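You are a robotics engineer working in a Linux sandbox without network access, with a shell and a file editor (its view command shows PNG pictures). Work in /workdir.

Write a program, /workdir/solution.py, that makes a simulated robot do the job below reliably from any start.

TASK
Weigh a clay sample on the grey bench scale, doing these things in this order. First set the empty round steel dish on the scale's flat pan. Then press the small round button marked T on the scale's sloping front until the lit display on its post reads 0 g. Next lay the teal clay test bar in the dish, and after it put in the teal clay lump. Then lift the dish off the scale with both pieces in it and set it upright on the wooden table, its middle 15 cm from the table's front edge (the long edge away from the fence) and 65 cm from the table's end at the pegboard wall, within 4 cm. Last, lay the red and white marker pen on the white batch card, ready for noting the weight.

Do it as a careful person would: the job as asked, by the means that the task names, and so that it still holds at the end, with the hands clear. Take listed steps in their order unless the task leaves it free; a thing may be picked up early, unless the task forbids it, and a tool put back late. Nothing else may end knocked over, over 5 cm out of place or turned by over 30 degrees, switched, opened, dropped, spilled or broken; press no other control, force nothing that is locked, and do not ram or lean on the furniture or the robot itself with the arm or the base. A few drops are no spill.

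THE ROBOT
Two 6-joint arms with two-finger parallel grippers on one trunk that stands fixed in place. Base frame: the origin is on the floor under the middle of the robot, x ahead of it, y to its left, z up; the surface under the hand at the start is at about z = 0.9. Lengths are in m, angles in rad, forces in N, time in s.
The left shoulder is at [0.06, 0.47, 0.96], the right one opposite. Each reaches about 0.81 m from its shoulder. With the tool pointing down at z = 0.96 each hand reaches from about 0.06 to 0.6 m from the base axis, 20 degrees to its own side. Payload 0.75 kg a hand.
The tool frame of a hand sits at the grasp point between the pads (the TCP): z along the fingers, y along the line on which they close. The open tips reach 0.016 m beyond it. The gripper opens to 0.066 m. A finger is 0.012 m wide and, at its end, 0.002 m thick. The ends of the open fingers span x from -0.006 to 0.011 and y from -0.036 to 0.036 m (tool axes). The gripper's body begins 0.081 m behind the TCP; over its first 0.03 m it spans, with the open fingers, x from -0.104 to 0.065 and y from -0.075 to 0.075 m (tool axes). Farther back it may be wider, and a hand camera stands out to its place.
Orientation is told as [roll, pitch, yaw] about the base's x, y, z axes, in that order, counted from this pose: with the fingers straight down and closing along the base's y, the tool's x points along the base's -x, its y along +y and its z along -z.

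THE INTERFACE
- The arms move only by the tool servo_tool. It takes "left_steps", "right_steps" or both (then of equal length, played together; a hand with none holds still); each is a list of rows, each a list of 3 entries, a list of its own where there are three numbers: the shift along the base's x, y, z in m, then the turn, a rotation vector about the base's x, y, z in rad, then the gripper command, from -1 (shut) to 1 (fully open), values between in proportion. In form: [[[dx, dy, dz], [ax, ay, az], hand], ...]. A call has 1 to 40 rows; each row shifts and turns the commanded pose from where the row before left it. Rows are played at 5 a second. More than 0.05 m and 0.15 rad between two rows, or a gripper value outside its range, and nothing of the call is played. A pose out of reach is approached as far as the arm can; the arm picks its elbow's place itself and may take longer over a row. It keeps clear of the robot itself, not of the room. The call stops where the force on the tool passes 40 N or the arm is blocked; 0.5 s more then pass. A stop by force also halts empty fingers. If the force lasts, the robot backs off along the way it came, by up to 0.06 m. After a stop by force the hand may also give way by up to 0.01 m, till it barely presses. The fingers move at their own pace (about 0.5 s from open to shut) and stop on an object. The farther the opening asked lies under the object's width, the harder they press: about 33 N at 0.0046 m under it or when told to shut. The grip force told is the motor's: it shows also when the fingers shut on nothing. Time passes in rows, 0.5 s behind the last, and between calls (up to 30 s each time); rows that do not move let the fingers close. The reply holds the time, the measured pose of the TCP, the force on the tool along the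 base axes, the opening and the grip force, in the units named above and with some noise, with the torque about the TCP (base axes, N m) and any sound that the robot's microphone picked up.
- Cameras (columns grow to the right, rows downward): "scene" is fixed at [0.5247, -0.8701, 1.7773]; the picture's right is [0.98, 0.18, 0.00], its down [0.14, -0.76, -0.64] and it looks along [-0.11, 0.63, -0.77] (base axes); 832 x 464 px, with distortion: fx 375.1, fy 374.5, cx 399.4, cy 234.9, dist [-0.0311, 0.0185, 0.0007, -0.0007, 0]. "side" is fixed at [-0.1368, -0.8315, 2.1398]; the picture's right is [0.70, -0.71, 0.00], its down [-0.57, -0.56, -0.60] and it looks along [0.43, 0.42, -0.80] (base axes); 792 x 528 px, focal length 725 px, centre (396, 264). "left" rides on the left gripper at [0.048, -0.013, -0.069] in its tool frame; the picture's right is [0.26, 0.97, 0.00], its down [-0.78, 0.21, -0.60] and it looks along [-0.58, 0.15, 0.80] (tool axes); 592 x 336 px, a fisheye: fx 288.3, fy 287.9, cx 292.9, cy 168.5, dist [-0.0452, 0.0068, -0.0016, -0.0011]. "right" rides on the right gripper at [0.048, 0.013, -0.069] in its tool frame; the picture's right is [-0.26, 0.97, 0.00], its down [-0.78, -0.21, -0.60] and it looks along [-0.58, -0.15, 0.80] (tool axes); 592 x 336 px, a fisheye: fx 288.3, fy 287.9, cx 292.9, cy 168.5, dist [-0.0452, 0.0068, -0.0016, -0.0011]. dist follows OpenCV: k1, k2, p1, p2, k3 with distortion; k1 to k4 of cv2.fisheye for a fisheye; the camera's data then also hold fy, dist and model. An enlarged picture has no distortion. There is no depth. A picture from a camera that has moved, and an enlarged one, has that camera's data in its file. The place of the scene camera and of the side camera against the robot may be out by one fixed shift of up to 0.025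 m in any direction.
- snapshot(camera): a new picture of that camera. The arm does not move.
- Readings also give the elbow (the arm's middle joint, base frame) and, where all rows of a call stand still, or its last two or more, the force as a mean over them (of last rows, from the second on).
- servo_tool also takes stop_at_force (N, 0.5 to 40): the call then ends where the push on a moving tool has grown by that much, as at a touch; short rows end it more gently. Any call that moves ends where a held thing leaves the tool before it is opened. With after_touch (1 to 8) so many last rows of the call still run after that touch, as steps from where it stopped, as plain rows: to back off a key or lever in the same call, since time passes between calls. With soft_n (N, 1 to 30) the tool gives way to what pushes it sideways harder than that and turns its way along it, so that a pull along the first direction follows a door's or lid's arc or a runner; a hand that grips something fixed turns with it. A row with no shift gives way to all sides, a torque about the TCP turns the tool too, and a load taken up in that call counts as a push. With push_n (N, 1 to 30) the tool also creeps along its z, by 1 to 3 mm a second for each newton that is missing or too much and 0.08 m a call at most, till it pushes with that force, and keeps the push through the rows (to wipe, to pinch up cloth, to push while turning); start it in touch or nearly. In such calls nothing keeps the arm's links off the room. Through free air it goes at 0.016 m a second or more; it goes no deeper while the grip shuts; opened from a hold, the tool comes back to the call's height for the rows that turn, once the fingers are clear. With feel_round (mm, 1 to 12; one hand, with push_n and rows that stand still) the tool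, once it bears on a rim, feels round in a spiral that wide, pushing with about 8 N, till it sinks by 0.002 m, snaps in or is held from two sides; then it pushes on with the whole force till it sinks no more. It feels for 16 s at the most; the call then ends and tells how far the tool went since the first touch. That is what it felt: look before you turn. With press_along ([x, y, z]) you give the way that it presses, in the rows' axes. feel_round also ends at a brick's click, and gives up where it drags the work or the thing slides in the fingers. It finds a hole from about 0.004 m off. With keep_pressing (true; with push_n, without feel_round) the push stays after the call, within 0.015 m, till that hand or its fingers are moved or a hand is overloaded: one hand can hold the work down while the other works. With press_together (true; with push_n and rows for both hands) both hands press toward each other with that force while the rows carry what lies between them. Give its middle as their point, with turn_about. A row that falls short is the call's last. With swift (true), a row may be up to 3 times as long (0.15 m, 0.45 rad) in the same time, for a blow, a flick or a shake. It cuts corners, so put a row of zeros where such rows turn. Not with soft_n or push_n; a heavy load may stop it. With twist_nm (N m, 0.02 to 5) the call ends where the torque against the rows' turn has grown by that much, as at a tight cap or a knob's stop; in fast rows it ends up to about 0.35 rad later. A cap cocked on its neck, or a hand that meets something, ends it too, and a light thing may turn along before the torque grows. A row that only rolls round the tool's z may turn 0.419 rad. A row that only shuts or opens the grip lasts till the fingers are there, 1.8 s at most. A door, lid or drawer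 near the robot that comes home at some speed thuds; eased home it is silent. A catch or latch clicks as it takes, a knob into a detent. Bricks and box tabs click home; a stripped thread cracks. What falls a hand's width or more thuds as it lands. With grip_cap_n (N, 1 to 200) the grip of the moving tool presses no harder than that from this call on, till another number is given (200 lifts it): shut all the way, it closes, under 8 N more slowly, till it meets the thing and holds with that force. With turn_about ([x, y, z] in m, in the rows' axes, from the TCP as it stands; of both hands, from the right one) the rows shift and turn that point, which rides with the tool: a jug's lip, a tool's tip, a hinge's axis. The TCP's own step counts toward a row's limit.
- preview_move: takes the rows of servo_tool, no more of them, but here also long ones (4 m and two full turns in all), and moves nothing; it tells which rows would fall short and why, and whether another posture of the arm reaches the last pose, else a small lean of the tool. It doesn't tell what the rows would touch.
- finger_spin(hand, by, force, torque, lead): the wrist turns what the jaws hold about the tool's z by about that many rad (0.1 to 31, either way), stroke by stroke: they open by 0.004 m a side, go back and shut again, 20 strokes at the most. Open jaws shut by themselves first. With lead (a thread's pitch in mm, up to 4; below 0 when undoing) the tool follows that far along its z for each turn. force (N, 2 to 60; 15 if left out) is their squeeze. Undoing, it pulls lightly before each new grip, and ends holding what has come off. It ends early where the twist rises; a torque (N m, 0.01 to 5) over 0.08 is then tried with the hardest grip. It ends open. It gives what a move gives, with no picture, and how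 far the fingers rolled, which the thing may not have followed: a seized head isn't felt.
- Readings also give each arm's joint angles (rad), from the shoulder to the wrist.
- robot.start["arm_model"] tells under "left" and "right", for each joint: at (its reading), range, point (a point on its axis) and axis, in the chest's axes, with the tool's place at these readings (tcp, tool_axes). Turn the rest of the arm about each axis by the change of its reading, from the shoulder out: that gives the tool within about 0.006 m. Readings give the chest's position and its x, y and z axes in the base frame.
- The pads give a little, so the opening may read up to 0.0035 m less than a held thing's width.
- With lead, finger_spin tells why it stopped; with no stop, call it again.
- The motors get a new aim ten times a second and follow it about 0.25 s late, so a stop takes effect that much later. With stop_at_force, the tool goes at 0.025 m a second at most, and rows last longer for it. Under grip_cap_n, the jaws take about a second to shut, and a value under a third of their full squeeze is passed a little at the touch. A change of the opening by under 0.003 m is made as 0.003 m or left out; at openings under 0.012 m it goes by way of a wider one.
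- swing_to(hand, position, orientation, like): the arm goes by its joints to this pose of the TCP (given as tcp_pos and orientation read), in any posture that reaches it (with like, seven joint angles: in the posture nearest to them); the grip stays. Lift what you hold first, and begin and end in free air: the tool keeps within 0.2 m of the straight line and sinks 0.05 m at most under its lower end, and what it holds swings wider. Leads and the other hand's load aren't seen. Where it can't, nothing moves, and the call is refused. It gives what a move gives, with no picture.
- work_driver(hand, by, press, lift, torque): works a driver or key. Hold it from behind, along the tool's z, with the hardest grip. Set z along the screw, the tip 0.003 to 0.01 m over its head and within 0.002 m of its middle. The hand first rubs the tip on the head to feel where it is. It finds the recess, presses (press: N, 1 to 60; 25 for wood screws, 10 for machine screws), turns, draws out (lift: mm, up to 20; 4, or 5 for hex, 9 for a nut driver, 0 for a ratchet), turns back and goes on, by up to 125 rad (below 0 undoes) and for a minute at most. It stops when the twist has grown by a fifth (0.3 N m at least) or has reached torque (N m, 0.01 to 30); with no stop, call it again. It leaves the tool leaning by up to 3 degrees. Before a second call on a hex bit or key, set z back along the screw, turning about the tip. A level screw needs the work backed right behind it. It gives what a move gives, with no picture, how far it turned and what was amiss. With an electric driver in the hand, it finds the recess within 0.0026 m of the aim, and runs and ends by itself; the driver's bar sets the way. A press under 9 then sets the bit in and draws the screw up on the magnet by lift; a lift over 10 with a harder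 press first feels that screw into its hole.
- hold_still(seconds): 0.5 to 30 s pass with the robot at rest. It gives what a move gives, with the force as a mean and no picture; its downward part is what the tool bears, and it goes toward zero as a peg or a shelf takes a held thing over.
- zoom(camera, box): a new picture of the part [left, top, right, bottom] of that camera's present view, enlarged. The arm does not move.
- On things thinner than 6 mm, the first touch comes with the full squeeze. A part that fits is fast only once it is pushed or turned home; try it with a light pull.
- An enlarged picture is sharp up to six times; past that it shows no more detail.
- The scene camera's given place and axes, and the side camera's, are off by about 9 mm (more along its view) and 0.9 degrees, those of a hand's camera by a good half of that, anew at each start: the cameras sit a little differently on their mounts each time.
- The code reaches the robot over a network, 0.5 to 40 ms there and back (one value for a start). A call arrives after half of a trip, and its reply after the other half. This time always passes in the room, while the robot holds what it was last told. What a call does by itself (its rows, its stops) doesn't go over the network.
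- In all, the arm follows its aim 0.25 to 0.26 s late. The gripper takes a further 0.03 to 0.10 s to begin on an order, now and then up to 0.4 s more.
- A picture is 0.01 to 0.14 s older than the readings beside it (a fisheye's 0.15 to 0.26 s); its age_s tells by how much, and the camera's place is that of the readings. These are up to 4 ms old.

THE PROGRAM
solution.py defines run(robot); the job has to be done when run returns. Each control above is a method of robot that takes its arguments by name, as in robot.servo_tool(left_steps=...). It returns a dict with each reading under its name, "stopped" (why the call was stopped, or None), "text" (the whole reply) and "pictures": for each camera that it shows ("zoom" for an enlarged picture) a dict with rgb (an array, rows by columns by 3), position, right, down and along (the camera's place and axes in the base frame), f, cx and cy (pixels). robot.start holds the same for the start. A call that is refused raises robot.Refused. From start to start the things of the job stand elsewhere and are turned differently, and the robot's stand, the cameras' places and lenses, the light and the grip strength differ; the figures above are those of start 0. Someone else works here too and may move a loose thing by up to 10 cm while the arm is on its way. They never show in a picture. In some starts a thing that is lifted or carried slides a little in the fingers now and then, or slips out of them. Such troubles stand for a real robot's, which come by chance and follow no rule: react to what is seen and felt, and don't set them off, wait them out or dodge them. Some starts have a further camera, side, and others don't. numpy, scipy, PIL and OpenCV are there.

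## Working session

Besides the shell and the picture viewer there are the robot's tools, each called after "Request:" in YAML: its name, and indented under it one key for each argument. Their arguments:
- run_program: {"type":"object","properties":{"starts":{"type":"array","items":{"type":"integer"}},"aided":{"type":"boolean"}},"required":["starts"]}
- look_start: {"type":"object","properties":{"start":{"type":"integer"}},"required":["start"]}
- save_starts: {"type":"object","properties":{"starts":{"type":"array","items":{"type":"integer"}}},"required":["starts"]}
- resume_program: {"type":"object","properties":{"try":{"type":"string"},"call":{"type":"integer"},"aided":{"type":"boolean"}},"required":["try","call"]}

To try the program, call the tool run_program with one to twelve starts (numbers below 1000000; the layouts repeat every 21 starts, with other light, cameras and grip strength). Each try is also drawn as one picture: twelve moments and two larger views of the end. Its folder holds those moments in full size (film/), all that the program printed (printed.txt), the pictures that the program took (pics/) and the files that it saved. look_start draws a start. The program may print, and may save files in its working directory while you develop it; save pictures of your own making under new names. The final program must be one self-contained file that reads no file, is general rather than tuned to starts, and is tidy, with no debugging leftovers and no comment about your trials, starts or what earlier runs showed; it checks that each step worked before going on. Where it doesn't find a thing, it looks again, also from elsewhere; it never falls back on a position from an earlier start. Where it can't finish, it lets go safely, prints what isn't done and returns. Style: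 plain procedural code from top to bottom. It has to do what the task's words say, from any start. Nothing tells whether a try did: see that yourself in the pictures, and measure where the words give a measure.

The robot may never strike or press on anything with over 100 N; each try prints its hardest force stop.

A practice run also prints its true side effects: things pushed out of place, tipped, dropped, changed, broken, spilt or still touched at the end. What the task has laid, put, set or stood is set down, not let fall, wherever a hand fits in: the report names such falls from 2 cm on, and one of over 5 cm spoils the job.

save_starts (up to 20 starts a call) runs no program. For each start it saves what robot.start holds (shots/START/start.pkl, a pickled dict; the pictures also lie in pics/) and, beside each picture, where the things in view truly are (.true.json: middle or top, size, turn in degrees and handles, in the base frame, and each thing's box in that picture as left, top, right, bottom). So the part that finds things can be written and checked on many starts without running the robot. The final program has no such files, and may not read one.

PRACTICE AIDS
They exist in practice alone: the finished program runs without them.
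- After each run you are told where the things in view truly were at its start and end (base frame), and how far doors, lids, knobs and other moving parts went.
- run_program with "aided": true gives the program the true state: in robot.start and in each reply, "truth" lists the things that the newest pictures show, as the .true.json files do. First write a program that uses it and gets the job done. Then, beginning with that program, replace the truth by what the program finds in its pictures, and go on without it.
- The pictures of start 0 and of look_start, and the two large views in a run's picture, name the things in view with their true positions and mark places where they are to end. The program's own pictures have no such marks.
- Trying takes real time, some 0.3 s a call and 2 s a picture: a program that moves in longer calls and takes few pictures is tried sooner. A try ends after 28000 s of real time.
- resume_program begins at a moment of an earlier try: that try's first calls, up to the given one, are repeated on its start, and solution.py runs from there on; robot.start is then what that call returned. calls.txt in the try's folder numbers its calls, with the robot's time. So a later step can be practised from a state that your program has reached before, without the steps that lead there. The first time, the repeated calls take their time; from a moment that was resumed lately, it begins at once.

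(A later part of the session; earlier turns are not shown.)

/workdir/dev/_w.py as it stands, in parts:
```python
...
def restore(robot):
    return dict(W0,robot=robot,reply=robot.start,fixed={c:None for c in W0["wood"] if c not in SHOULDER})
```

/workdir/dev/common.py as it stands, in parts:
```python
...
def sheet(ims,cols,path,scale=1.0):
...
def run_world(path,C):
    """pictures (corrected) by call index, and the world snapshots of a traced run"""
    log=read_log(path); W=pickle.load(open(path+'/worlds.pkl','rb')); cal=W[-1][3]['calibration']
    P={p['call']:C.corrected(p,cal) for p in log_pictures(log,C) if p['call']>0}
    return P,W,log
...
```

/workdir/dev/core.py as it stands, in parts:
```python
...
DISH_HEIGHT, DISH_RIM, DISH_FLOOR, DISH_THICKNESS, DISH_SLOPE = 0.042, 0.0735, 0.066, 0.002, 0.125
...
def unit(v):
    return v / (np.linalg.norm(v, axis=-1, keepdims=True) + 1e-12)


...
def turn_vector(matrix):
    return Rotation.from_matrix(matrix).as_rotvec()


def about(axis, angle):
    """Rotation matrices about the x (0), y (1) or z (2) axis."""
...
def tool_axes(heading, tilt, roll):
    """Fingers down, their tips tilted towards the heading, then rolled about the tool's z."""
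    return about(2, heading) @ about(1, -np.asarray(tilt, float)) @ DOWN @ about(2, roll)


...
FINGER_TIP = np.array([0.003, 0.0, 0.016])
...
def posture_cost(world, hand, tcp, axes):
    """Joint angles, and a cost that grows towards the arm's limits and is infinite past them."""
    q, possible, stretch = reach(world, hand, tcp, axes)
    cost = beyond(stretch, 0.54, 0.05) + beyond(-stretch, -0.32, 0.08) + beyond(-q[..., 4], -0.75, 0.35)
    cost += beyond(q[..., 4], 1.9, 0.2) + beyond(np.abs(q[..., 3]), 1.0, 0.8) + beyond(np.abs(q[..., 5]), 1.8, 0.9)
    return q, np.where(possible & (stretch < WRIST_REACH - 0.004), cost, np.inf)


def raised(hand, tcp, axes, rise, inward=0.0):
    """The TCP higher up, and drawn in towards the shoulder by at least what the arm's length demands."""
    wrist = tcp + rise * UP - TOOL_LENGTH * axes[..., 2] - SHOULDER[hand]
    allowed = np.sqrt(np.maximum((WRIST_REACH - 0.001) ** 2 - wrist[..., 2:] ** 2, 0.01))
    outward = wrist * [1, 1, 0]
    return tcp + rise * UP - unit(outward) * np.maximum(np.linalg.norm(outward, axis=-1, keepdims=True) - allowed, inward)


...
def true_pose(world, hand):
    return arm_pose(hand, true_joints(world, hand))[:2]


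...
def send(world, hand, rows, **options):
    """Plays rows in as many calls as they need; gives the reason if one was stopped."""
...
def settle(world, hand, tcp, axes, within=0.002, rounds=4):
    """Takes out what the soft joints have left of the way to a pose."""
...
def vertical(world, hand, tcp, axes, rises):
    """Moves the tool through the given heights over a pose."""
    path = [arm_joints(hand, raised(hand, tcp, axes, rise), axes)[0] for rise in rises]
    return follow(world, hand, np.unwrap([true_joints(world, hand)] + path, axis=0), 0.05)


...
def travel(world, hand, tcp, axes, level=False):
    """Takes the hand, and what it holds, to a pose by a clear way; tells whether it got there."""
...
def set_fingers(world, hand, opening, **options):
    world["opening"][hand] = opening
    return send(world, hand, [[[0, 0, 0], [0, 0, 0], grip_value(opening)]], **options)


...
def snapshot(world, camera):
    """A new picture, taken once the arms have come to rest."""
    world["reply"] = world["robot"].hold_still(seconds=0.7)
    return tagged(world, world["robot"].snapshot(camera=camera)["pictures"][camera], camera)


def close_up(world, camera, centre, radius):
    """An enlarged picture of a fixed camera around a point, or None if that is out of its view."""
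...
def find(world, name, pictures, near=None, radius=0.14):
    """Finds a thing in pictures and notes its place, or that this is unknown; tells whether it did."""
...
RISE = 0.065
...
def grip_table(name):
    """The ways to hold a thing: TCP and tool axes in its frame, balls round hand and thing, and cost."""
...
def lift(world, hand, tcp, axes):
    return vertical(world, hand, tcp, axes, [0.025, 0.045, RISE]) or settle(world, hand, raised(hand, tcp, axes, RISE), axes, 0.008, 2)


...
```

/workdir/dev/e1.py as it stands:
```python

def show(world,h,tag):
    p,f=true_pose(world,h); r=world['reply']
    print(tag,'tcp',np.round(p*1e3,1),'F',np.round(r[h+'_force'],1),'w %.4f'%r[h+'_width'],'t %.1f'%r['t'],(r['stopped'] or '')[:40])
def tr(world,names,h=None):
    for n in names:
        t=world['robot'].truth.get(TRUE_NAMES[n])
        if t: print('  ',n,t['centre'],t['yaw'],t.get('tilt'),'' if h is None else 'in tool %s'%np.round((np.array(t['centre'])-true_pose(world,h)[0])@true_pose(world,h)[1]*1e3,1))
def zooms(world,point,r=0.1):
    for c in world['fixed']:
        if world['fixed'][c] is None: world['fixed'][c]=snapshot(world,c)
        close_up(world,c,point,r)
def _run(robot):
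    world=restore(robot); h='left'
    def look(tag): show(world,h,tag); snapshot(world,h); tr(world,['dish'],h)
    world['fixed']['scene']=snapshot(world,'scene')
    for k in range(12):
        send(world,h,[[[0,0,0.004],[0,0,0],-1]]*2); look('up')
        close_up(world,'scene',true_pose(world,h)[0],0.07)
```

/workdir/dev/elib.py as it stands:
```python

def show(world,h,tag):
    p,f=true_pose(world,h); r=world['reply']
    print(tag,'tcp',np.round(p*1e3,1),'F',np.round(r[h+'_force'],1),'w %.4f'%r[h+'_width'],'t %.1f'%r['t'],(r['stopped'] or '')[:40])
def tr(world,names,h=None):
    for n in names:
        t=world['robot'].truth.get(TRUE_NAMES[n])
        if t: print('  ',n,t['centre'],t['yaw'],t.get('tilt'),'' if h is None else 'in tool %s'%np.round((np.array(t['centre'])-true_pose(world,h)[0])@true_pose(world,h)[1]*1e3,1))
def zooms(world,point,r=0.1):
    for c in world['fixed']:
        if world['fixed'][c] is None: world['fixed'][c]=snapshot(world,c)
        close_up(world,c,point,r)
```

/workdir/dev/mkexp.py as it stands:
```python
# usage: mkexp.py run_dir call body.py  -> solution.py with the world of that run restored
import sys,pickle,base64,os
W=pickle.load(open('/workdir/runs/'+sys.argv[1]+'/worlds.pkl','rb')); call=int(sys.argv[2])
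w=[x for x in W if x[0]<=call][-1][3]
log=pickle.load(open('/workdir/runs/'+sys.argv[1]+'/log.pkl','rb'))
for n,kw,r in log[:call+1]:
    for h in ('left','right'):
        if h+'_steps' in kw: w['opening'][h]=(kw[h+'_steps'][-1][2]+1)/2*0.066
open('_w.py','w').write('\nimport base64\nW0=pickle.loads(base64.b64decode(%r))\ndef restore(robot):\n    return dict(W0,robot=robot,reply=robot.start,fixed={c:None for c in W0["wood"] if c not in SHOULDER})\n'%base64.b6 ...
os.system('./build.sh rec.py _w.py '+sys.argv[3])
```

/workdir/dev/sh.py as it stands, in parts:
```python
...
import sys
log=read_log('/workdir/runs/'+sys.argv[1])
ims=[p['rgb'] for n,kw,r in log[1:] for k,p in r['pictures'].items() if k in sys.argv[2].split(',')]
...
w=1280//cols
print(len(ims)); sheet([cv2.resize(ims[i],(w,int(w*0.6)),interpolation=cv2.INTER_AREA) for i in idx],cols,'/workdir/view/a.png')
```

Request:
resume_program:
  try: "012_start8"
  call: 197
  aided: true

```text
start 8: the program ran to its end; ended at 411 s after 50 calls; force stops 0; side effects: dish is still touched; dish doesn't lie flat; picture: runs/015_start8/film.png
truly, at the start (base frame, m): steel parts dish middle [0.546, 0.269, 0.921], turned -113.0 degrees; bench scale pan top [0.51, -0.066, 1.005], turned -90.0 degrees; bench scale tare button middle [0.346, -0.126, 0.964], slid to -0.0 (shut 0.0, open 0.002); clay test bar middle [0.52, -0.296, 0.912], turned -90.0 degrees; clay lump middle [0.458, -0.293, 0.909], turned -26.0 degrees; marker pen middle [0.559, -0.429, 0.909], turned -87.0 degrees; batch card middle [0.676, -0.337, 0.901], turned 73.0 degrees; bench scale middle [0.49, -0.066, 1.11], turned -90.0 degrees
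truly, at the end (base frame, m): steel parts dish middle [0.457, -0.048, 1.09], turned -137.0 degrees; bench scale pan top [0.51, -0.066, 1.005], turned -90.0 degrees; bench scale tare button middle [0.346, -0.126, 0.964], slid to -0.0 (shut 0.0, open 0.002); clay test bar middle [0.446, -0.045, 1.1], turned -89.0 degrees; clay lump middle [0.495, -0.049, 1.079], turned 164.0 degrees; marker pen middle [0.559, -0.429, 0.909], turned -87.0 degrees; batch card middle [0.676, -0.337, 0.901], turned 73.0 degrees; bench scale middle [0.49, -0.066, 1.11], turned -90.0 degrees
truly, parts that move: bench scale tare button slides from 0 (shut) to 2 (open) mm: -0 at the start, -0 to -0 on the way, -0 at the end
up tcp [ 400.7  -25.  1040.8] F [-16.3  17.2 -10.9] w 0.0051 t 384.8 
   dish [0.46, -0.042, 1.029] -139.0 4 in tool [-11.2 -59.5  17. ]
up tcp [ 400.8  -25.1 1049.4] F [-18.7  19.6 -10.7] w 0.0043 t 387.1 
   dish [0.459, -0.042, 1.032] -138.0 9 in tool [-14.1 -57.6  21.6]
up tcp [ 400.4  -25.3 1053.8] F [-10.6  13.7  -7.5] w 0.0043 t 389.4 
   dish [0.458, -0.042, 1.034] -138.0 12 in tool [-14.9 -56.8  23.2]
up tcp [ 399.1  -25.1 1060.2] F [-19.9  22.8 -15.8] w 0.0043 t 391.7 
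   dish [0.456, -0.042, 1.036] -137.0 15 in tool [-16.6 -55.9  26.6]
up tcp [ 398.7  -25.5 1066.8] F [-23.   24.4 -17.6] w 0.0047 t 394.0 
   dish [0.454, -0.043, 1.04] -137.0 18 in tool [-17.1 -54.4  28.8]
up tcp [ 398.4  -25.9 1074.8] F [-22.3  24.6 -18.4] w 0.0047 t 396.3 
   dish [0.454, -0.043, 1.048] -137.0 18 in tool [-17.6 -54.6  28.6]
up tcp [ 398.5  -26.6 1083.6] F [-22.7  24.1 -18.8] w 0.0047 t 398.6 
   dish [0.454, -0.044, 1.056] -137.0 18 in tool [-18.  -54.6  29.1]
up tcp [ 398.2  -27.  1091.8] F [-24.1  25.  -20.3] w 0.0047 t 400.9 
   dish [0.454, -0.044, 1.064] -137.0 18 in tool [-18.5 -54.7  29.1]
up tcp [ 398.6  -27.9 1100.1] F [-22.4  24.4 -20.7] w 0.0047 t 403.2 
   dish [0.454, -0.044, 1.072] -137.0 18 in tool [-19.3 -54.   28.7]
up tcp [ 398.1  -28.3 1108.1] F [-20.6  21.4 -18.1] w 0.0047 t 405.5 
   dish [0.453, -0.044, 1.08] -137.0 18 in tool [-19.5 -53.5  28.5]
up tcp [ 398.1  -28.  1118.6] F [-5.3  4.8 -5.2] w 0.0047 t 408.0 
   dish [0.457, -0.048, 1.09] -137.0 19 in tool [-15.5 -58.4  28. ]
up tcp [ 398.4  -28.2 1114.8] F [-3.3  3.7 -3.1] w 0.0047 t 410.1 
   dish [0.457, -0.048, 1.09] -137.0 19 in tool [-15.8 -58.2  28.3]
```

```bash
cd /workdir/dev; export OMP_NUM_THREADS=1; cat > e1b.py <<'E'
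def _run(robot):
    world=restore(robot); h='right'
    def look(tag): show(world,h,tag); snapshot(world,h); tr(world,['dish'],h)
    world['fixed']['scene']=snapshot(world,'scene')
    world['load']=dict(left=None,right=None)
    dish=np.array([0.4857,-0.2534,1.005]); world['dish']=dish
    G=grip_table('dish')
    # (tilt, gap, yaw of the grip, extra cant)
    for tilt,gap,yaw,cant in [(0,0.008,np.pi,0),(0,0.008,np.pi,-7),(0,0.018,np.pi,0),(0,0.008,np.pi/2,0)]:
        axes=about(0,-DISH_SLOPE-np.radians(cant))@tool_axes(0,np.radians(tilt),0)
        tip=np.array([0,DISH_FLOOR+0.001+gap*DISH_SLOPE,gap])
        best=None
        for roll in (0,np.pi):
            a=about(2,yaw)@axes@about(2,roll); tcp=world['dish']+about(2,yaw)@tip-a@FINGER_TIP
            c=posture_cost(world,h,tcp,a)[1]
            if best is None or c<best[0]: best=(c,tcp,a)
        c,tcp,a=best
        set_fingers(world,h,0.03); print('== grip',tilt,gap,yaw,cant,c,travel(world,h,raised(h,tcp,a,RISE),a))
        settle(world,h,raised(h,tcp,a,0.045),a); vertical(world,h,tcp,a,[0.025,0.012]); settle(world,h,tcp,a,0.0015,4)
        look('down'); set_fingers(world,h,0,grip_cap_n=200); look('shut')
        p0=true_pose(world,h)[0]
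        vertical(world,h,tcp,a,[0.025,0.045,RISE]); look('lifted'); close_up(world,'scene',true_pose(world,h)[0],0.09)
        vertical(world,h,tcp,a,[0.045,0.025]); settle(world,h,tcp,a,0.002,5); look('back'); set_fingers(world,h,0.03)
        vertical(world,h,tcp,a,[0.025,0.045,RISE]); settle(world,h,raised(h,tcp,a,RISE),a,0.008); find(world,'dish',[snapshot(world,h)],world['dish'],0.04)
        if world['dish'] is None: world['dish']=np.r_[np.array(robot.truth['steel parts dish']['centre'][:2])+[-0.0045,0.001],1.005]
E
cat elib.py e1b.py > e1.py; python mkexp.py 012_start2 217 e1.py
```

```text
(no output)
```

Request:
resume_program:
  try: "012_start2"
  call: 217
  aided: true

```text
start 2: the program ran to its end; ended at 571 s after 126 calls; force stops 3, the hardest at 40 N; side effects: none; picture: runs/016_start2/film.png
truly, at the start (base frame, m): steel parts dish middle [0.551, 0.144, 0.921], turned -172.0 degrees; bench scale pan top [0.51, -0.218, 1.005], turned -90.0 degrees; bench scale tare button middle [0.346, -0.278, 0.964], slid to -0.0 (shut 0.0, open 0.002); clay test bar middle [0.574, -0.45, 0.912], turned 168.0 degrees; clay lump middle [0.37, -0.484, 0.909], turned -175.0 degrees; side table top [0.585, 0.03, 0.9], turned -90.0 degrees; marker pen middle [0.41, -0.57, 0.909], turned -178.0 degrees; batch card middle [0.726, -0.532, 0.901], turned 44.0 degrees; bench scale middle [0.49, -0.218, 1.11], turned -90.0 degrees
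truly, at the end (base frame, m): steel parts dish middle [0.494, -0.239, 1.026], turned 116.0 degrees; bench scale pan top [0.51, -0.218, 1.005], turned -90.0 degrees; bench scale tare button middle [0.346, -0.278, 0.964], slid to -0.0 (shut 0.0, open 0.002); clay test bar middle [0.489, -0.222, 1.031], turned -167.0 degrees; clay lump middle [0.488, -0.261, 1.028], turned -105.0 degrees; side table top [0.585, 0.03, 0.9], turned -90.0 degrees; marker pen middle [0.41, -0.57, 0.909], turned -178.0 degrees; batch card middle [0.726, -0.532, 0.901], turned 44.0 degrees; bench scale middle [0.49, -0.218, 1.11], turned -90.0 degrees
truly, parts that move: bench scale tare button slides from 0 (shut) to 2 (open) mm: -0 at the start, -0 to 2.1 on the way, -0 at the end
== grip 0 0.008 3.141592653589793 0 0.0 True
down tcp [ 486.1 -323.6 1032.4] F [-17.8  -7.3   0. ] w 0.0297 t 442.9 
   dish [0.49, -0.254, 1.026] 111.0 0 in tool [-4.1 68.1 15.4]
shut tcp [ 485.8 -318.5 1034.2] F [-11.5  -4.1   4. ] w 0.0063 t 445.1 
   dish [0.49, -0.253, 1.026] 111.0 0 in tool [-4.  63.7 17.5]
lifted tcp [ 490.1 -325.5 1080.2] F [-22.1  -5.9 -16.8] w 0.0038 t 448.6 
   dish [0.491, -0.263, 1.055] 115.0 15 in tool [-2.2 59.7 31.4]
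back tcp [ 489.7 -327.3 1033.9] F [-14.4 -22.1  16.3] w 0.0070 t 458.0 
   dish [0.493, -0.262, 1.026] 112.0 0 in tool [-2.7 63.6 15.7]
== grip 0 0.008 3.141592653589793 -7 0.0 True
down tcp [ 484.8 -305.6 1034.4] F [-13.   -6.5   4.3] w 0.0297 t 482.8 
   dish [0.489, -0.236, 1.026] 112.0 0 in tool [-4.4 69.4  8.7]
shut tcp [ 484.3 -301.7 1034.5] F [-11.4  -4.    4.7] w 0.0101 t 485.0 
   dish [0.49, -0.237, 1.026] 111.0 0 in tool [-5.8 64.5  9.5]
lifted tcp [ 488.1 -304.5 1079.3] F [-22.1  -8.3 -18.3] w 0.0038 t 488.8 
   dish [0.49, -0.245, 1.047] 115.0 22 in tool [-2.8 60.2 31.2]
back tcp [ 488.7 -307.  1035.8] F [6.2 0.9 7. ] w 0.0098 t 498.9 stopped in row 3 (right hand): the force
   dish [0.49, -0.242, 1.027] 114.0 1 in tool [-0.8 64.7  9.7]
== grip 0 0.018 3.141592653589793 0 0.0 True
down tcp [ 488.7 -313.1 1039.2] F [19.1  7.3  5.6] w 0.0294 t 518.2 
   dish [0.49, -0.242, 1.026] 114.0 0 in tool [-1.5 68.8 22.2]
shut tcp [ 487.6 -311.  1043.3] F [13.1  5.3  4.6] w 0.0053 t 520.6 
   dish [0.49, -0.244, 1.027] 114.0 2 in tool [-2.4 64.  25.8]
lifted tcp [ 488.5 -316.9 1105.8] F [-22.3  -6.1 -18.3] w 0.0038 t 524.4 
   dish [0.49, -0.254, 1.075] 115.0 15 in tool [-1.5 59.  37.9]
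back tcp [ 488.6 -313.4 1039.9] F [-5.4 -9.9  9.2] w 0.0063 t 533.7 
   dish [0.492, -0.247, 1.026] 112.0 0 in tool [-3.2 64.2 21.9]
== grip 0 0.008 1.5707963267948966 0 0.0 True
down tcp [ 416.3 -242.7 1055.8] F [-4.  -2.2 -0.5] w 0.0301 t 552.9 stopped in row 5 (right hand): the force
   dish [0.492, -0.246, 1.026] 111.0 0 in tool [  5.  -68.6  43.7]
shut tcp [ 416.9 -243.9 1055.9] F [2.5 1.6 4.6] w 0.0032 t 555.1 
   dish [0.494, -0.244, 1.026] 114.0 0 in tool [  0.7 -69.9  44. ]
lifted tcp [ 416.3 -243.1 1090.5] F [-14.7 -10.4 -16. ] w 0.0024 t 558.7 
   dish [0.483, -0.242, 1.039] 115.0 19 in tool [ -0.4 -60.   59. ]
back tcp [ 413.  -240.6 1050.5] F [ 0.7 -0.5  4.6] w 0.0046 t 565.2 stopped in row 5 (right hand): the force
   dish [0.491, -0.238, 1.031] 116.0 7 in tool [ -1.6 -73.3  33.2]
```

```bash
cd /workdir/dev; export OMP_NUM_THREADS=1; cat > e1b.py <<'E'
def _run(robot):
    world=restore(robot); h='right'
    def look(tag): show(world,h,tag); snapshot(world,h); tr(world,['bar','dish'])
    tcp,axes=true_pose(world,h); show(world,h,'start')
    for force,rows in ((2,1),(2,10),(4,5),(8,5)):
        for k in range(2):
            send(world,h,[[[0,0,0],[0,0,0],-1]]*rows,push_n=force,press_along=[0,0,-1]); look('push %d %d'%(force,rows))
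            print('   turn',np.round(np.degrees(turn_vector(true_pose(world,h)[1]@axes.T)),1),[l for l in world['reply']['text'].split('\n') if not l.startswith(('left','right','t:','chest'))])
            if true_pose(world,h)[0][2]<tcp[2]-0.04: break
        settle(world,h,tcp,axes,0.003); show(world,h,'up')
E
cat elib.py e1b.py > e1.py; python mkexp.py 012_start8 140 e1.py
```

```text
(no output)
```

Request:
resume_program:
  try: "012_start8"
  call: 140
  aided: true

```text
start 8: the program ran to its end; ended at 316 s after 31 calls; force stops 0; side effects: test bar is still touched; picture: runs/017_start8/film.png
truly, at the start (base frame, m): steel parts dish middle [0.546, 0.269, 0.921], turned -113.0 degrees; bench scale pan top [0.51, -0.066, 1.005], turned -90.0 degrees; bench scale tare button middle [0.346, -0.126, 0.964], slid to -0.0 (shut 0.0, open 0.002); clay test bar middle [0.52, -0.296, 0.912], turned -90.0 degrees; clay lump middle [0.458, -0.293, 0.909], turned -26.0 degrees; marker pen middle [0.559, -0.429, 0.909], turned -87.0 degrees; batch card middle [0.676, -0.337, 0.901], turned 73.0 degrees; bench scale middle [0.49, -0.066, 1.11], turned -90.0 degrees
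truly, at the end (base frame, m): steel parts dish middle [0.46, -0.043, 1.026], turned -138.0 degrees; bench scale pan top [0.51, -0.066, 1.005], turned -90.0 degrees; bench scale tare button middle [0.346, -0.126, 0.964], slid to -0.0 (shut 0.0, open 0.002); clay test bar middle [0.447, -0.039, 1.068], turned -89.0 degrees; clay lump middle [0.458, -0.293, 0.909], turned -26.0 degrees; marker pen middle [0.559, -0.429, 0.909], turned -87.0 degrees; batch card middle [0.676, -0.337, 0.901], turned 73.0 degrees; bench scale middle [0.49, -0.066, 1.11], turned -90.0 degrees
truly, parts that move: bench scale tare button slides from 0 (shut) to 2 (open) mm: -0 at the start, -0 to 2 on the way, -0 at the end
start tcp [ 450.3  -45.8 1079.2] F [26.6 23.4  9.8] w 0.0296 t 282.7 
push 2 1 tcp [ 450.   -46.2 1077.9] F [26.6 23.1 10.5] w 0.0296 t 283.5 
   bar [0.447, -0.04, 1.066] -89.0 1 
   dish [0.46, -0.043, 1.026] -138.0 0 
   turn [-0.1  0.   0. ] []
push 2 1 tcp [ 450.4  -46.5 1077.4] F [26.3 23.4  9.4] w 0.0296 t 285.7 
   bar [0.447, -0.04, 1.065] -89.0 1 
   dish [0.46, -0.043, 1.026] -138.0 0 
   turn [0. 0. 0.] []
up tcp [ 450.2  -46.7 1077.1] F [25.9 22.2 10.1] w 0.0296 t 286.9 
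push 2 10 tcp [ 449.5  -47.5 1055.2] F [23.5 21.1  7.8] w 0.0296 t 289.5 
   bar [0.446, -0.041, 1.043] -89.0 1 
   dish [0.46, -0.043, 1.026] -138.0 0 
   turn [-0.1 -0.1  0.2] []
push 2 10 tcp [ 448.9  -47.8 1044. ] F [21.7 19.2  8.3] w 0.0296 t 293.4 
   bar [0.445, -0.042, 1.032] -89.0 1 
   dish [0.46, -0.043, 1.026] -138.0 0 
   turn [ 0.5 -0.6  0.2] []
up tcp [ 449.9  -46.  1079.5] F [-0.5 -1.1  2.6] w 0.0296 t 299.4 
push 4 5 tcp [ 452.2  -43.7 1046.4] F [18.7 15.3  7.2] w 0.0296 t 300.9 
   bar [0.448, -0.038, 1.034] -89.0 2 
   dish [0.46, -0.043, 1.026] -138.0 0 
   turn [-1.   1.6  0. ] []
push 4 5 tcp [ 451.9  -43.7 1043.9] F [21.6 19.  11. ] w 0.0296 t 303.7 
   bar [0.448, -0.037, 1.032] -89.0 1 
   dish [0.46, -0.043, 1.026] -138.0 0 
   turn [-0.6  1.1  0.3] []
up tcp [ 450.4  -45.5 1080.2] F [-19.8 -17.2 -12.3] w 0.0296 t 307.9 
push 8 5 tcp [ 452.8  -43.5 1044.3] F [24.  19.7  9.5] w 0.0296 t 309.5 
   bar [0.449, -0.037, 1.032] -89.0 1 
   dish [0.46, -0.043, 1.026] -138.0 0 
   turn [-1.3  1.5 -0.1] []
push 8 5 tcp [ 452.6  -43.7 1043.6] F [19.9 16.5 12.5] w 0.0296 t 312.3 
   bar [0.449, -0.037, 1.031] -89.0 0 
   dish [0.46, -0.043, 1.026] -138.0 0 
   turn [-0.3  0.5  0.1] []
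up tcp [ 449.8  -45.8 1079.9] F [-20.7 -19.7 -13.8] w 0.0296 t 316.5
```

```bash
cd /workdir/dev; python - <<'E'
from common import *
import core as C
ims=[]
for run,calls in (('012_start8',[129,231,88,93,104,109]),('012_start2',[269,132,137,148,153,248])):
    P,W,log=run_world('/workdir/runs/'+run,C)
    print([ (c,P[c]['camera']) for c in P if c>55 and c<270])
    for c in calls:
        k=min(P,key=lambda x:abs(x-c)); im=P[k]['rgb'].copy(); cv2.putText(im,'%s %d'%(run[4:],k),(200,20),0,0.6,(255,255,0),2); ims.append(im)
sheet(ims,3,'/workdir/view/a.png',0.85)
E
```

```text
[(59, 'left'), (84, 'left'), (88, 'right'), (93, 'right'), (104, 'right'), (109, 'right'), (115, 'right'), (129, 'right'), (132, 'right'), (136, 'right'), (148, 'right'), (154, 'right'), (170, 'right'), (183, 'right'), (188, 'left'), (213, 'left'), (216, 'left'), (221, 'right'), (231, 'right'), (234, 'right'), (237, 'right'), (240, 'right'), (243, 'right'), (261, 'right'), (264, 'right'), (267, 'right')]
[(59, 'left'), (90, 'left'), (95, 'right'), (100, 'left'), (107, 'right'), (129, 'right'), (132, 'right'), (137, 'right'), (148, 'right'), (154, 'right'), (159, 'right'), (176, 'right'), (189, 'right'), (195, 'right'), (207, 'right'), (217, 'right'), (222, 'right'), (248, 'right'), (252, 'left'), (257, 'right'), (269, 'right')]
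```

View /workdir/view/a.png

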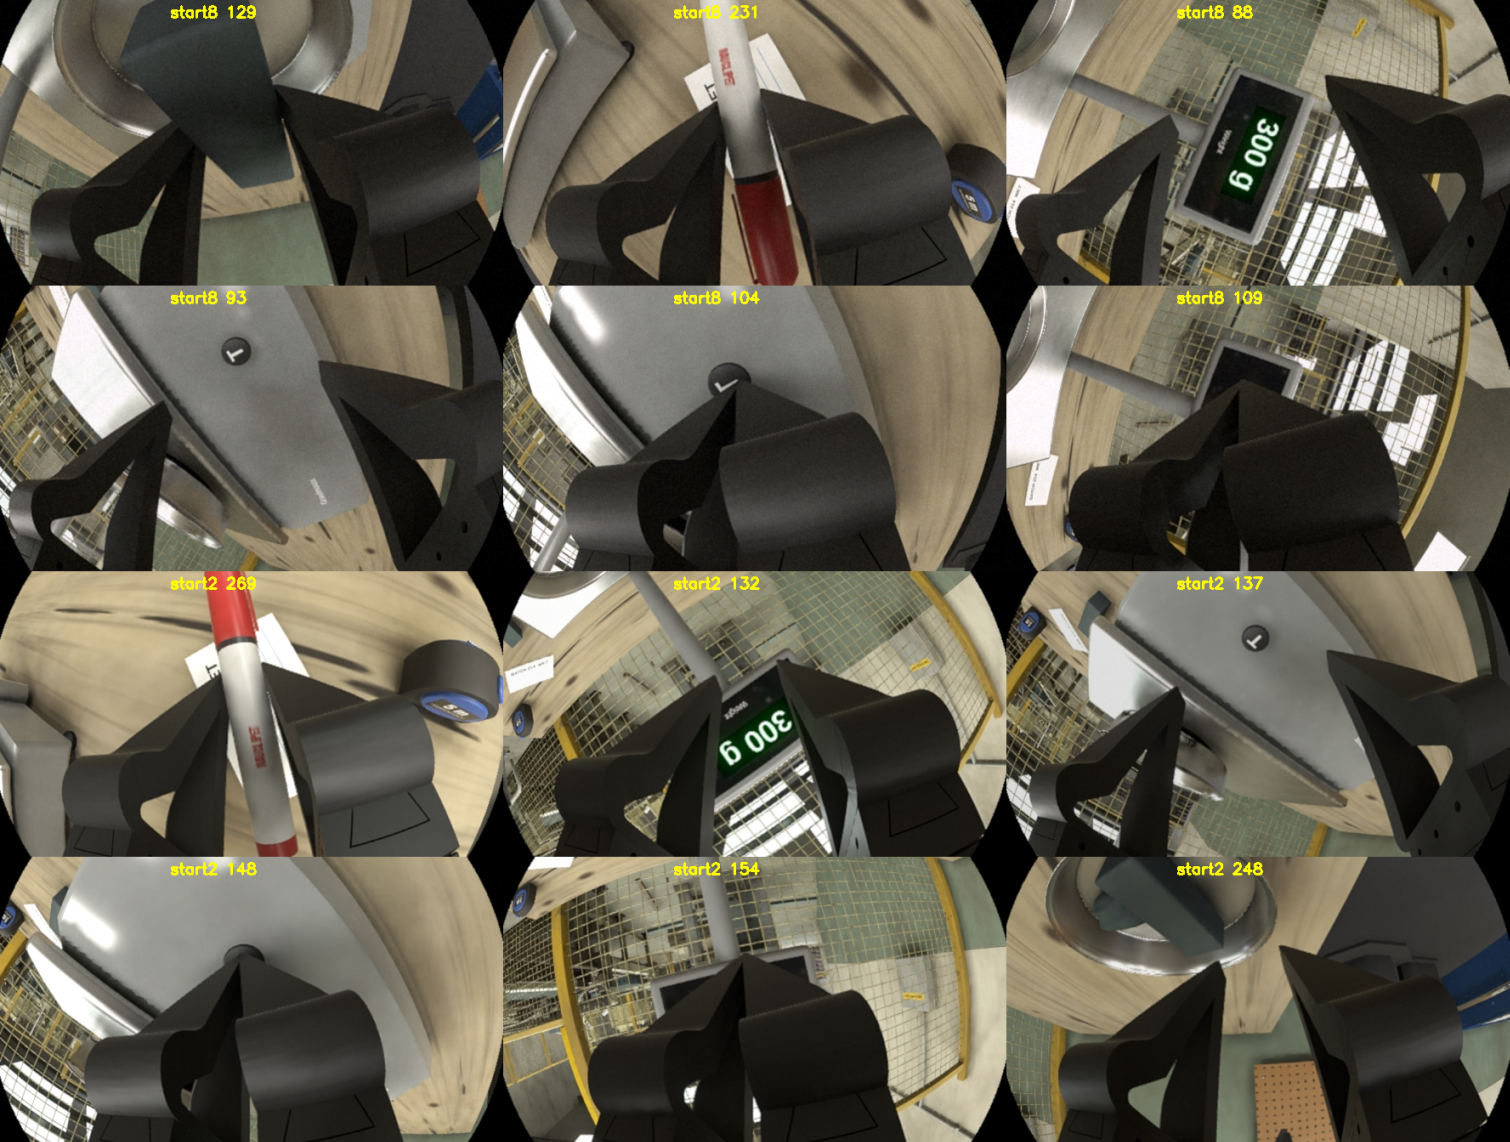

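```bash
cd /workdir/dev; export OMP_NUM_THREADS=1; cat > e1b.py <<'E'
def _run(robot):
    world=restore(robot); h='right'
    def look(tag):
        snapshot(world,h); t=robot.truth['steel parts dish']; p,f=true_pose(world,h)
        print(tag,np.round(p*1e3),'w %.4f'%world['reply'][h+'_width'],t['centre'],t['yaw'],t['tilt'],np.round((np.array(t['centre'])-p)@f*1e3),(world['reply']['stopped'] or '')[:20])
    world['load']=dict(left=None,right=None)
    dish=np.array([0.4857,-0.2534,1.005]); world['dish']=dish
    for tilt,cant in [(0,15),(0,19),(0,23),(27,15),(27,20),(40,18)]:
        yaw=0.26; gap=0.017+0.005*np.sin(np.radians(tilt))
        axes=about(0,-np.radians(cant))@tool_axes(0,np.radians(tilt),0)
        off=0.5*(0.042-gap)*np.tan(np.radians(tilt))
        tip=np.array([off,0.0735-(0.042-gap)*0.268-off**2/0.27,gap])
        best=None
        for roll in (0,np.pi):
            a=about(2,yaw)@axes@about(2,roll); tcp=world['dish']+about(2,yaw)@tip-a@FINGER_TIP
            c=posture_cost(world,h,tcp,a)[1]
            if best is None or c<best[0]: best=(c,tcp,a)
        c,tcp,a=best
        set_fingers(world,h,0.036); print('== grip',tilt,cant,c,travel(world,h,raised(h,tcp,a,RISE),a),np.round(tcp*1e3))
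        if not np.isfinite(c): continue
        settle(world,h,raised(h,tcp,a,0.045),a); vertical(world,h,tcp,a,[0.025,0.012]); settle(world,h,tcp,a,0.0015,4)
        look('down'); set_fingers(world,h,0,grip_cap_n=200); look('shut')
        lift(world,h,tcp,a); look('lifted')
        settle(world,h,raised(h,tcp,a,0.04),a)
        send(world,h,[[[0,0,0],[0,0,0],-1]]*15,push_n=5,press_along=unit(tcp-true_pose(world,h)[0]).tolist()); look('back'); set_fingers(world,h,0.03); look('open')
        lift(world,h,*true_pose(world,h)); find(world,'dish',[snapshot(world,h)],world['dish'],0.04)
        if world['dish'] is None: print('lost'); world['dish']=np.r_[np.array(robot.truth['steel parts dish']['centre'][:2])+[-0.0045,0.001],1.005]
E
cat elib.py e1b.py > e1.py; python mkexp.py 012_start2 217 e1.py
```

```text
(no output)
```

Request:
resume_program:
  try: "012_start2"
  call: 217
  aided: true

```text
start 2: the program ran to its end; ended at 643 s after 184 calls; force stops 0; side effects: none; picture: runs/018_start2/film.png
truly, at the start (base frame, m): steel parts dish middle [0.551, 0.144, 0.921], turned -172.0 degrees; bench scale pan top [0.51, -0.218, 1.005], turned -90.0 degrees; bench scale tare button middle [0.346, -0.278, 0.964], slid to -0.0 (shut 0.0, open 0.002); clay test bar middle [0.574, -0.45, 0.912], turned 168.0 degrees; clay lump middle [0.37, -0.484, 0.909], turned -175.0 degrees; side table top [0.585, 0.03, 0.9], turned -90.0 degrees; marker pen middle [0.41, -0.57, 0.909], turned -178.0 degrees; batch card middle [0.726, -0.532, 0.901], turned 44.0 degrees; bench scale middle [0.49, -0.218, 1.11], turned -90.0 degrees
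truly, at the end (base frame, m): steel parts dish middle [0.471, -0.251, 1.026], turned 117.0 degrees; bench scale pan top [0.51, -0.218, 1.005], turned -90.0 degrees; bench scale tare button middle [0.346, -0.278, 0.964], slid to -0.0 (shut 0.0, open 0.002); clay test bar middle [0.468, -0.239, 1.031], turned -159.0 degrees; clay lump middle [0.472, -0.277, 1.028], turned -100.0 degrees; side table top [0.585, 0.03, 0.9], turned -90.0 degrees; marker pen middle [0.41, -0.57, 0.909], turned -178.0 degrees; batch card middle [0.726, -0.532, 0.901], turned 44.0 degrees; bench scale middle [0.49, -0.218, 1.11], turned -90.0 degrees
truly, parts that move: bench scale tare button slides from 0 (shut) to 2 (open) mm: -0 at the start, -0 to -0 on the way, -0 at the end
-7. -64.  37.] 
back [ 468. -186. 1045.] w 0.0024 [0.493, -0.252, 1.029] 116.0 4 [ -8. -64.  35.] 
open [ 468. -186. 1045.] w 0.0304 [0.491, -0.252, 1.026] 116.0 0 [ -6. -62.  37.] 
== grip 0 19 1.2515874587974714 True [ 472. -180. 1037.]
down [ 473. -181. 1038.] w 0.0353 [0.491, -0.252, 1.026] 116.0 0 [  1. -66.  35.] 
shut [ 473. -182. 1038.] w 0.0024 [0.491, -0.251, 1.026] 117.0 0 [  0. -63.  35.] 
lifted [ 448. -200. 1107.] w 0.0024 [0.467, -0.269, 1.093] 118.0 2 [ -0. -63.  36.] 
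back [ 472. -181. 1038.] w 0.0024 [0.49, -0.25, 1.026] 117.0 0 [ -0. -64.  34.] 
open [ 473. -182. 1037.] w 0.0304 [0.49, -0.25, 1.026] 117.0 0 [  0. -63.  34.] 
== grip 0 23 1.34077606177507 True [ 468. -180. 1037.]
down [ 468. -179. 1039.] w 0.0364 [0.486, -0.253, 1.026] 123.0 0 [  2. -65.  41.] 
shut [ 469. -181. 1039.] w 0.0024 [0.482, -0.253, 1.028] 119.0 3 [  6. -63.  38.] 
lifted [ 444. -201. 1105.] w 0.0024 [0.458, -0.273, 1.094] 119.0 2 [  6. -63.  38.] 
back [ 467. -180. 1038.] w 0.0024 [0.48, -0.252, 1.028] 118.0 3 [  6. -63.  38.] 
open [ 468. -180. 1037.] w 0.0304 [0.481, -0.253, 1.026] 118.0 0 [  6. -63.  40.] 
== grip 27 15 0.0 True [ 459. -183. 1039.]
down [ 458. -183. 1040.] w 0.0364 [0.48, -0.254, 1.026] 120.0 0 [ 13. -68.  30.] 
shut [ 460. -185. 1040.] w 0.0028 [0.479, -0.253, 1.026] 119.0 0 [ 14. -65.  29.] 
lifted [ 459. -181. 1099.] w 0.0024 [0.478, -0.25, 1.079] 118.0 6 [ 16. -64.  35.] 
back [ 457. -185. 1046.] w 0.0024 [0.476, -0.253, 1.028] 118.0 3 [ 16. -64.  32.] 
open [ 458. -186. 1046.] w 0.0304 [0.476, -0.252, 1.026] 118.0 0 [ 17. -61.  33.] 
== grip 27 20 0.0 True [ 453. -179. 1039.]
down [ 454. -180. 1038.] w 0.0364 [0.476, -0.252, 1.026] 118.0 0 [ 14. -67.  35.] 
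shut [ 455. -181. 1039.] w 0.0024 [0.476, -0.251, 1.026] 117.0 0 [ 14. -64.  35.] 
lifted [ 450. -179. 1102.] w 0.0024 [0.472, -0.248, 1.087] 118.0 2 [ 15. -63.  35.] 
back [ 453. -181. 1039.] w 0.0024 [0.474, -0.25, 1.027] 118.0 1 [ 14. -64.  34.] 
open [ 453. -183. 1037.] w 0.0304 [0.474, -0.251, 1.026] 118.0 0 [ 14. -63.  33.] 
== grip 40 18 0.0 True [ 451. -179. 1039.]
down [ 452. -179. 1039.] w 0.0364 [0.474, -0.251, 1.026] 118.0 0 [ 21. -68.  30.] 
shut [ 453. -180. 1040.] w 0.0024 [0.474, -0.249, 1.026] 117.0 0 [ 21. -64.  30.] 
lifted [ 451. -178. 1106.] w 0.0024 [0.473, -0.248, 1.089] 117.0 2 [ 23. -64.  32.] 
back [ 449. -183. 1043.] w 0.0024 [0.471, -0.252, 1.027] 117.0 2 [ 22. -64.  30.] 
open [ 450. -184. 1044.] w 0.0304 [0.471, -0.251, 1.026] 117.0 0 [ 24. -61.  31.]
```

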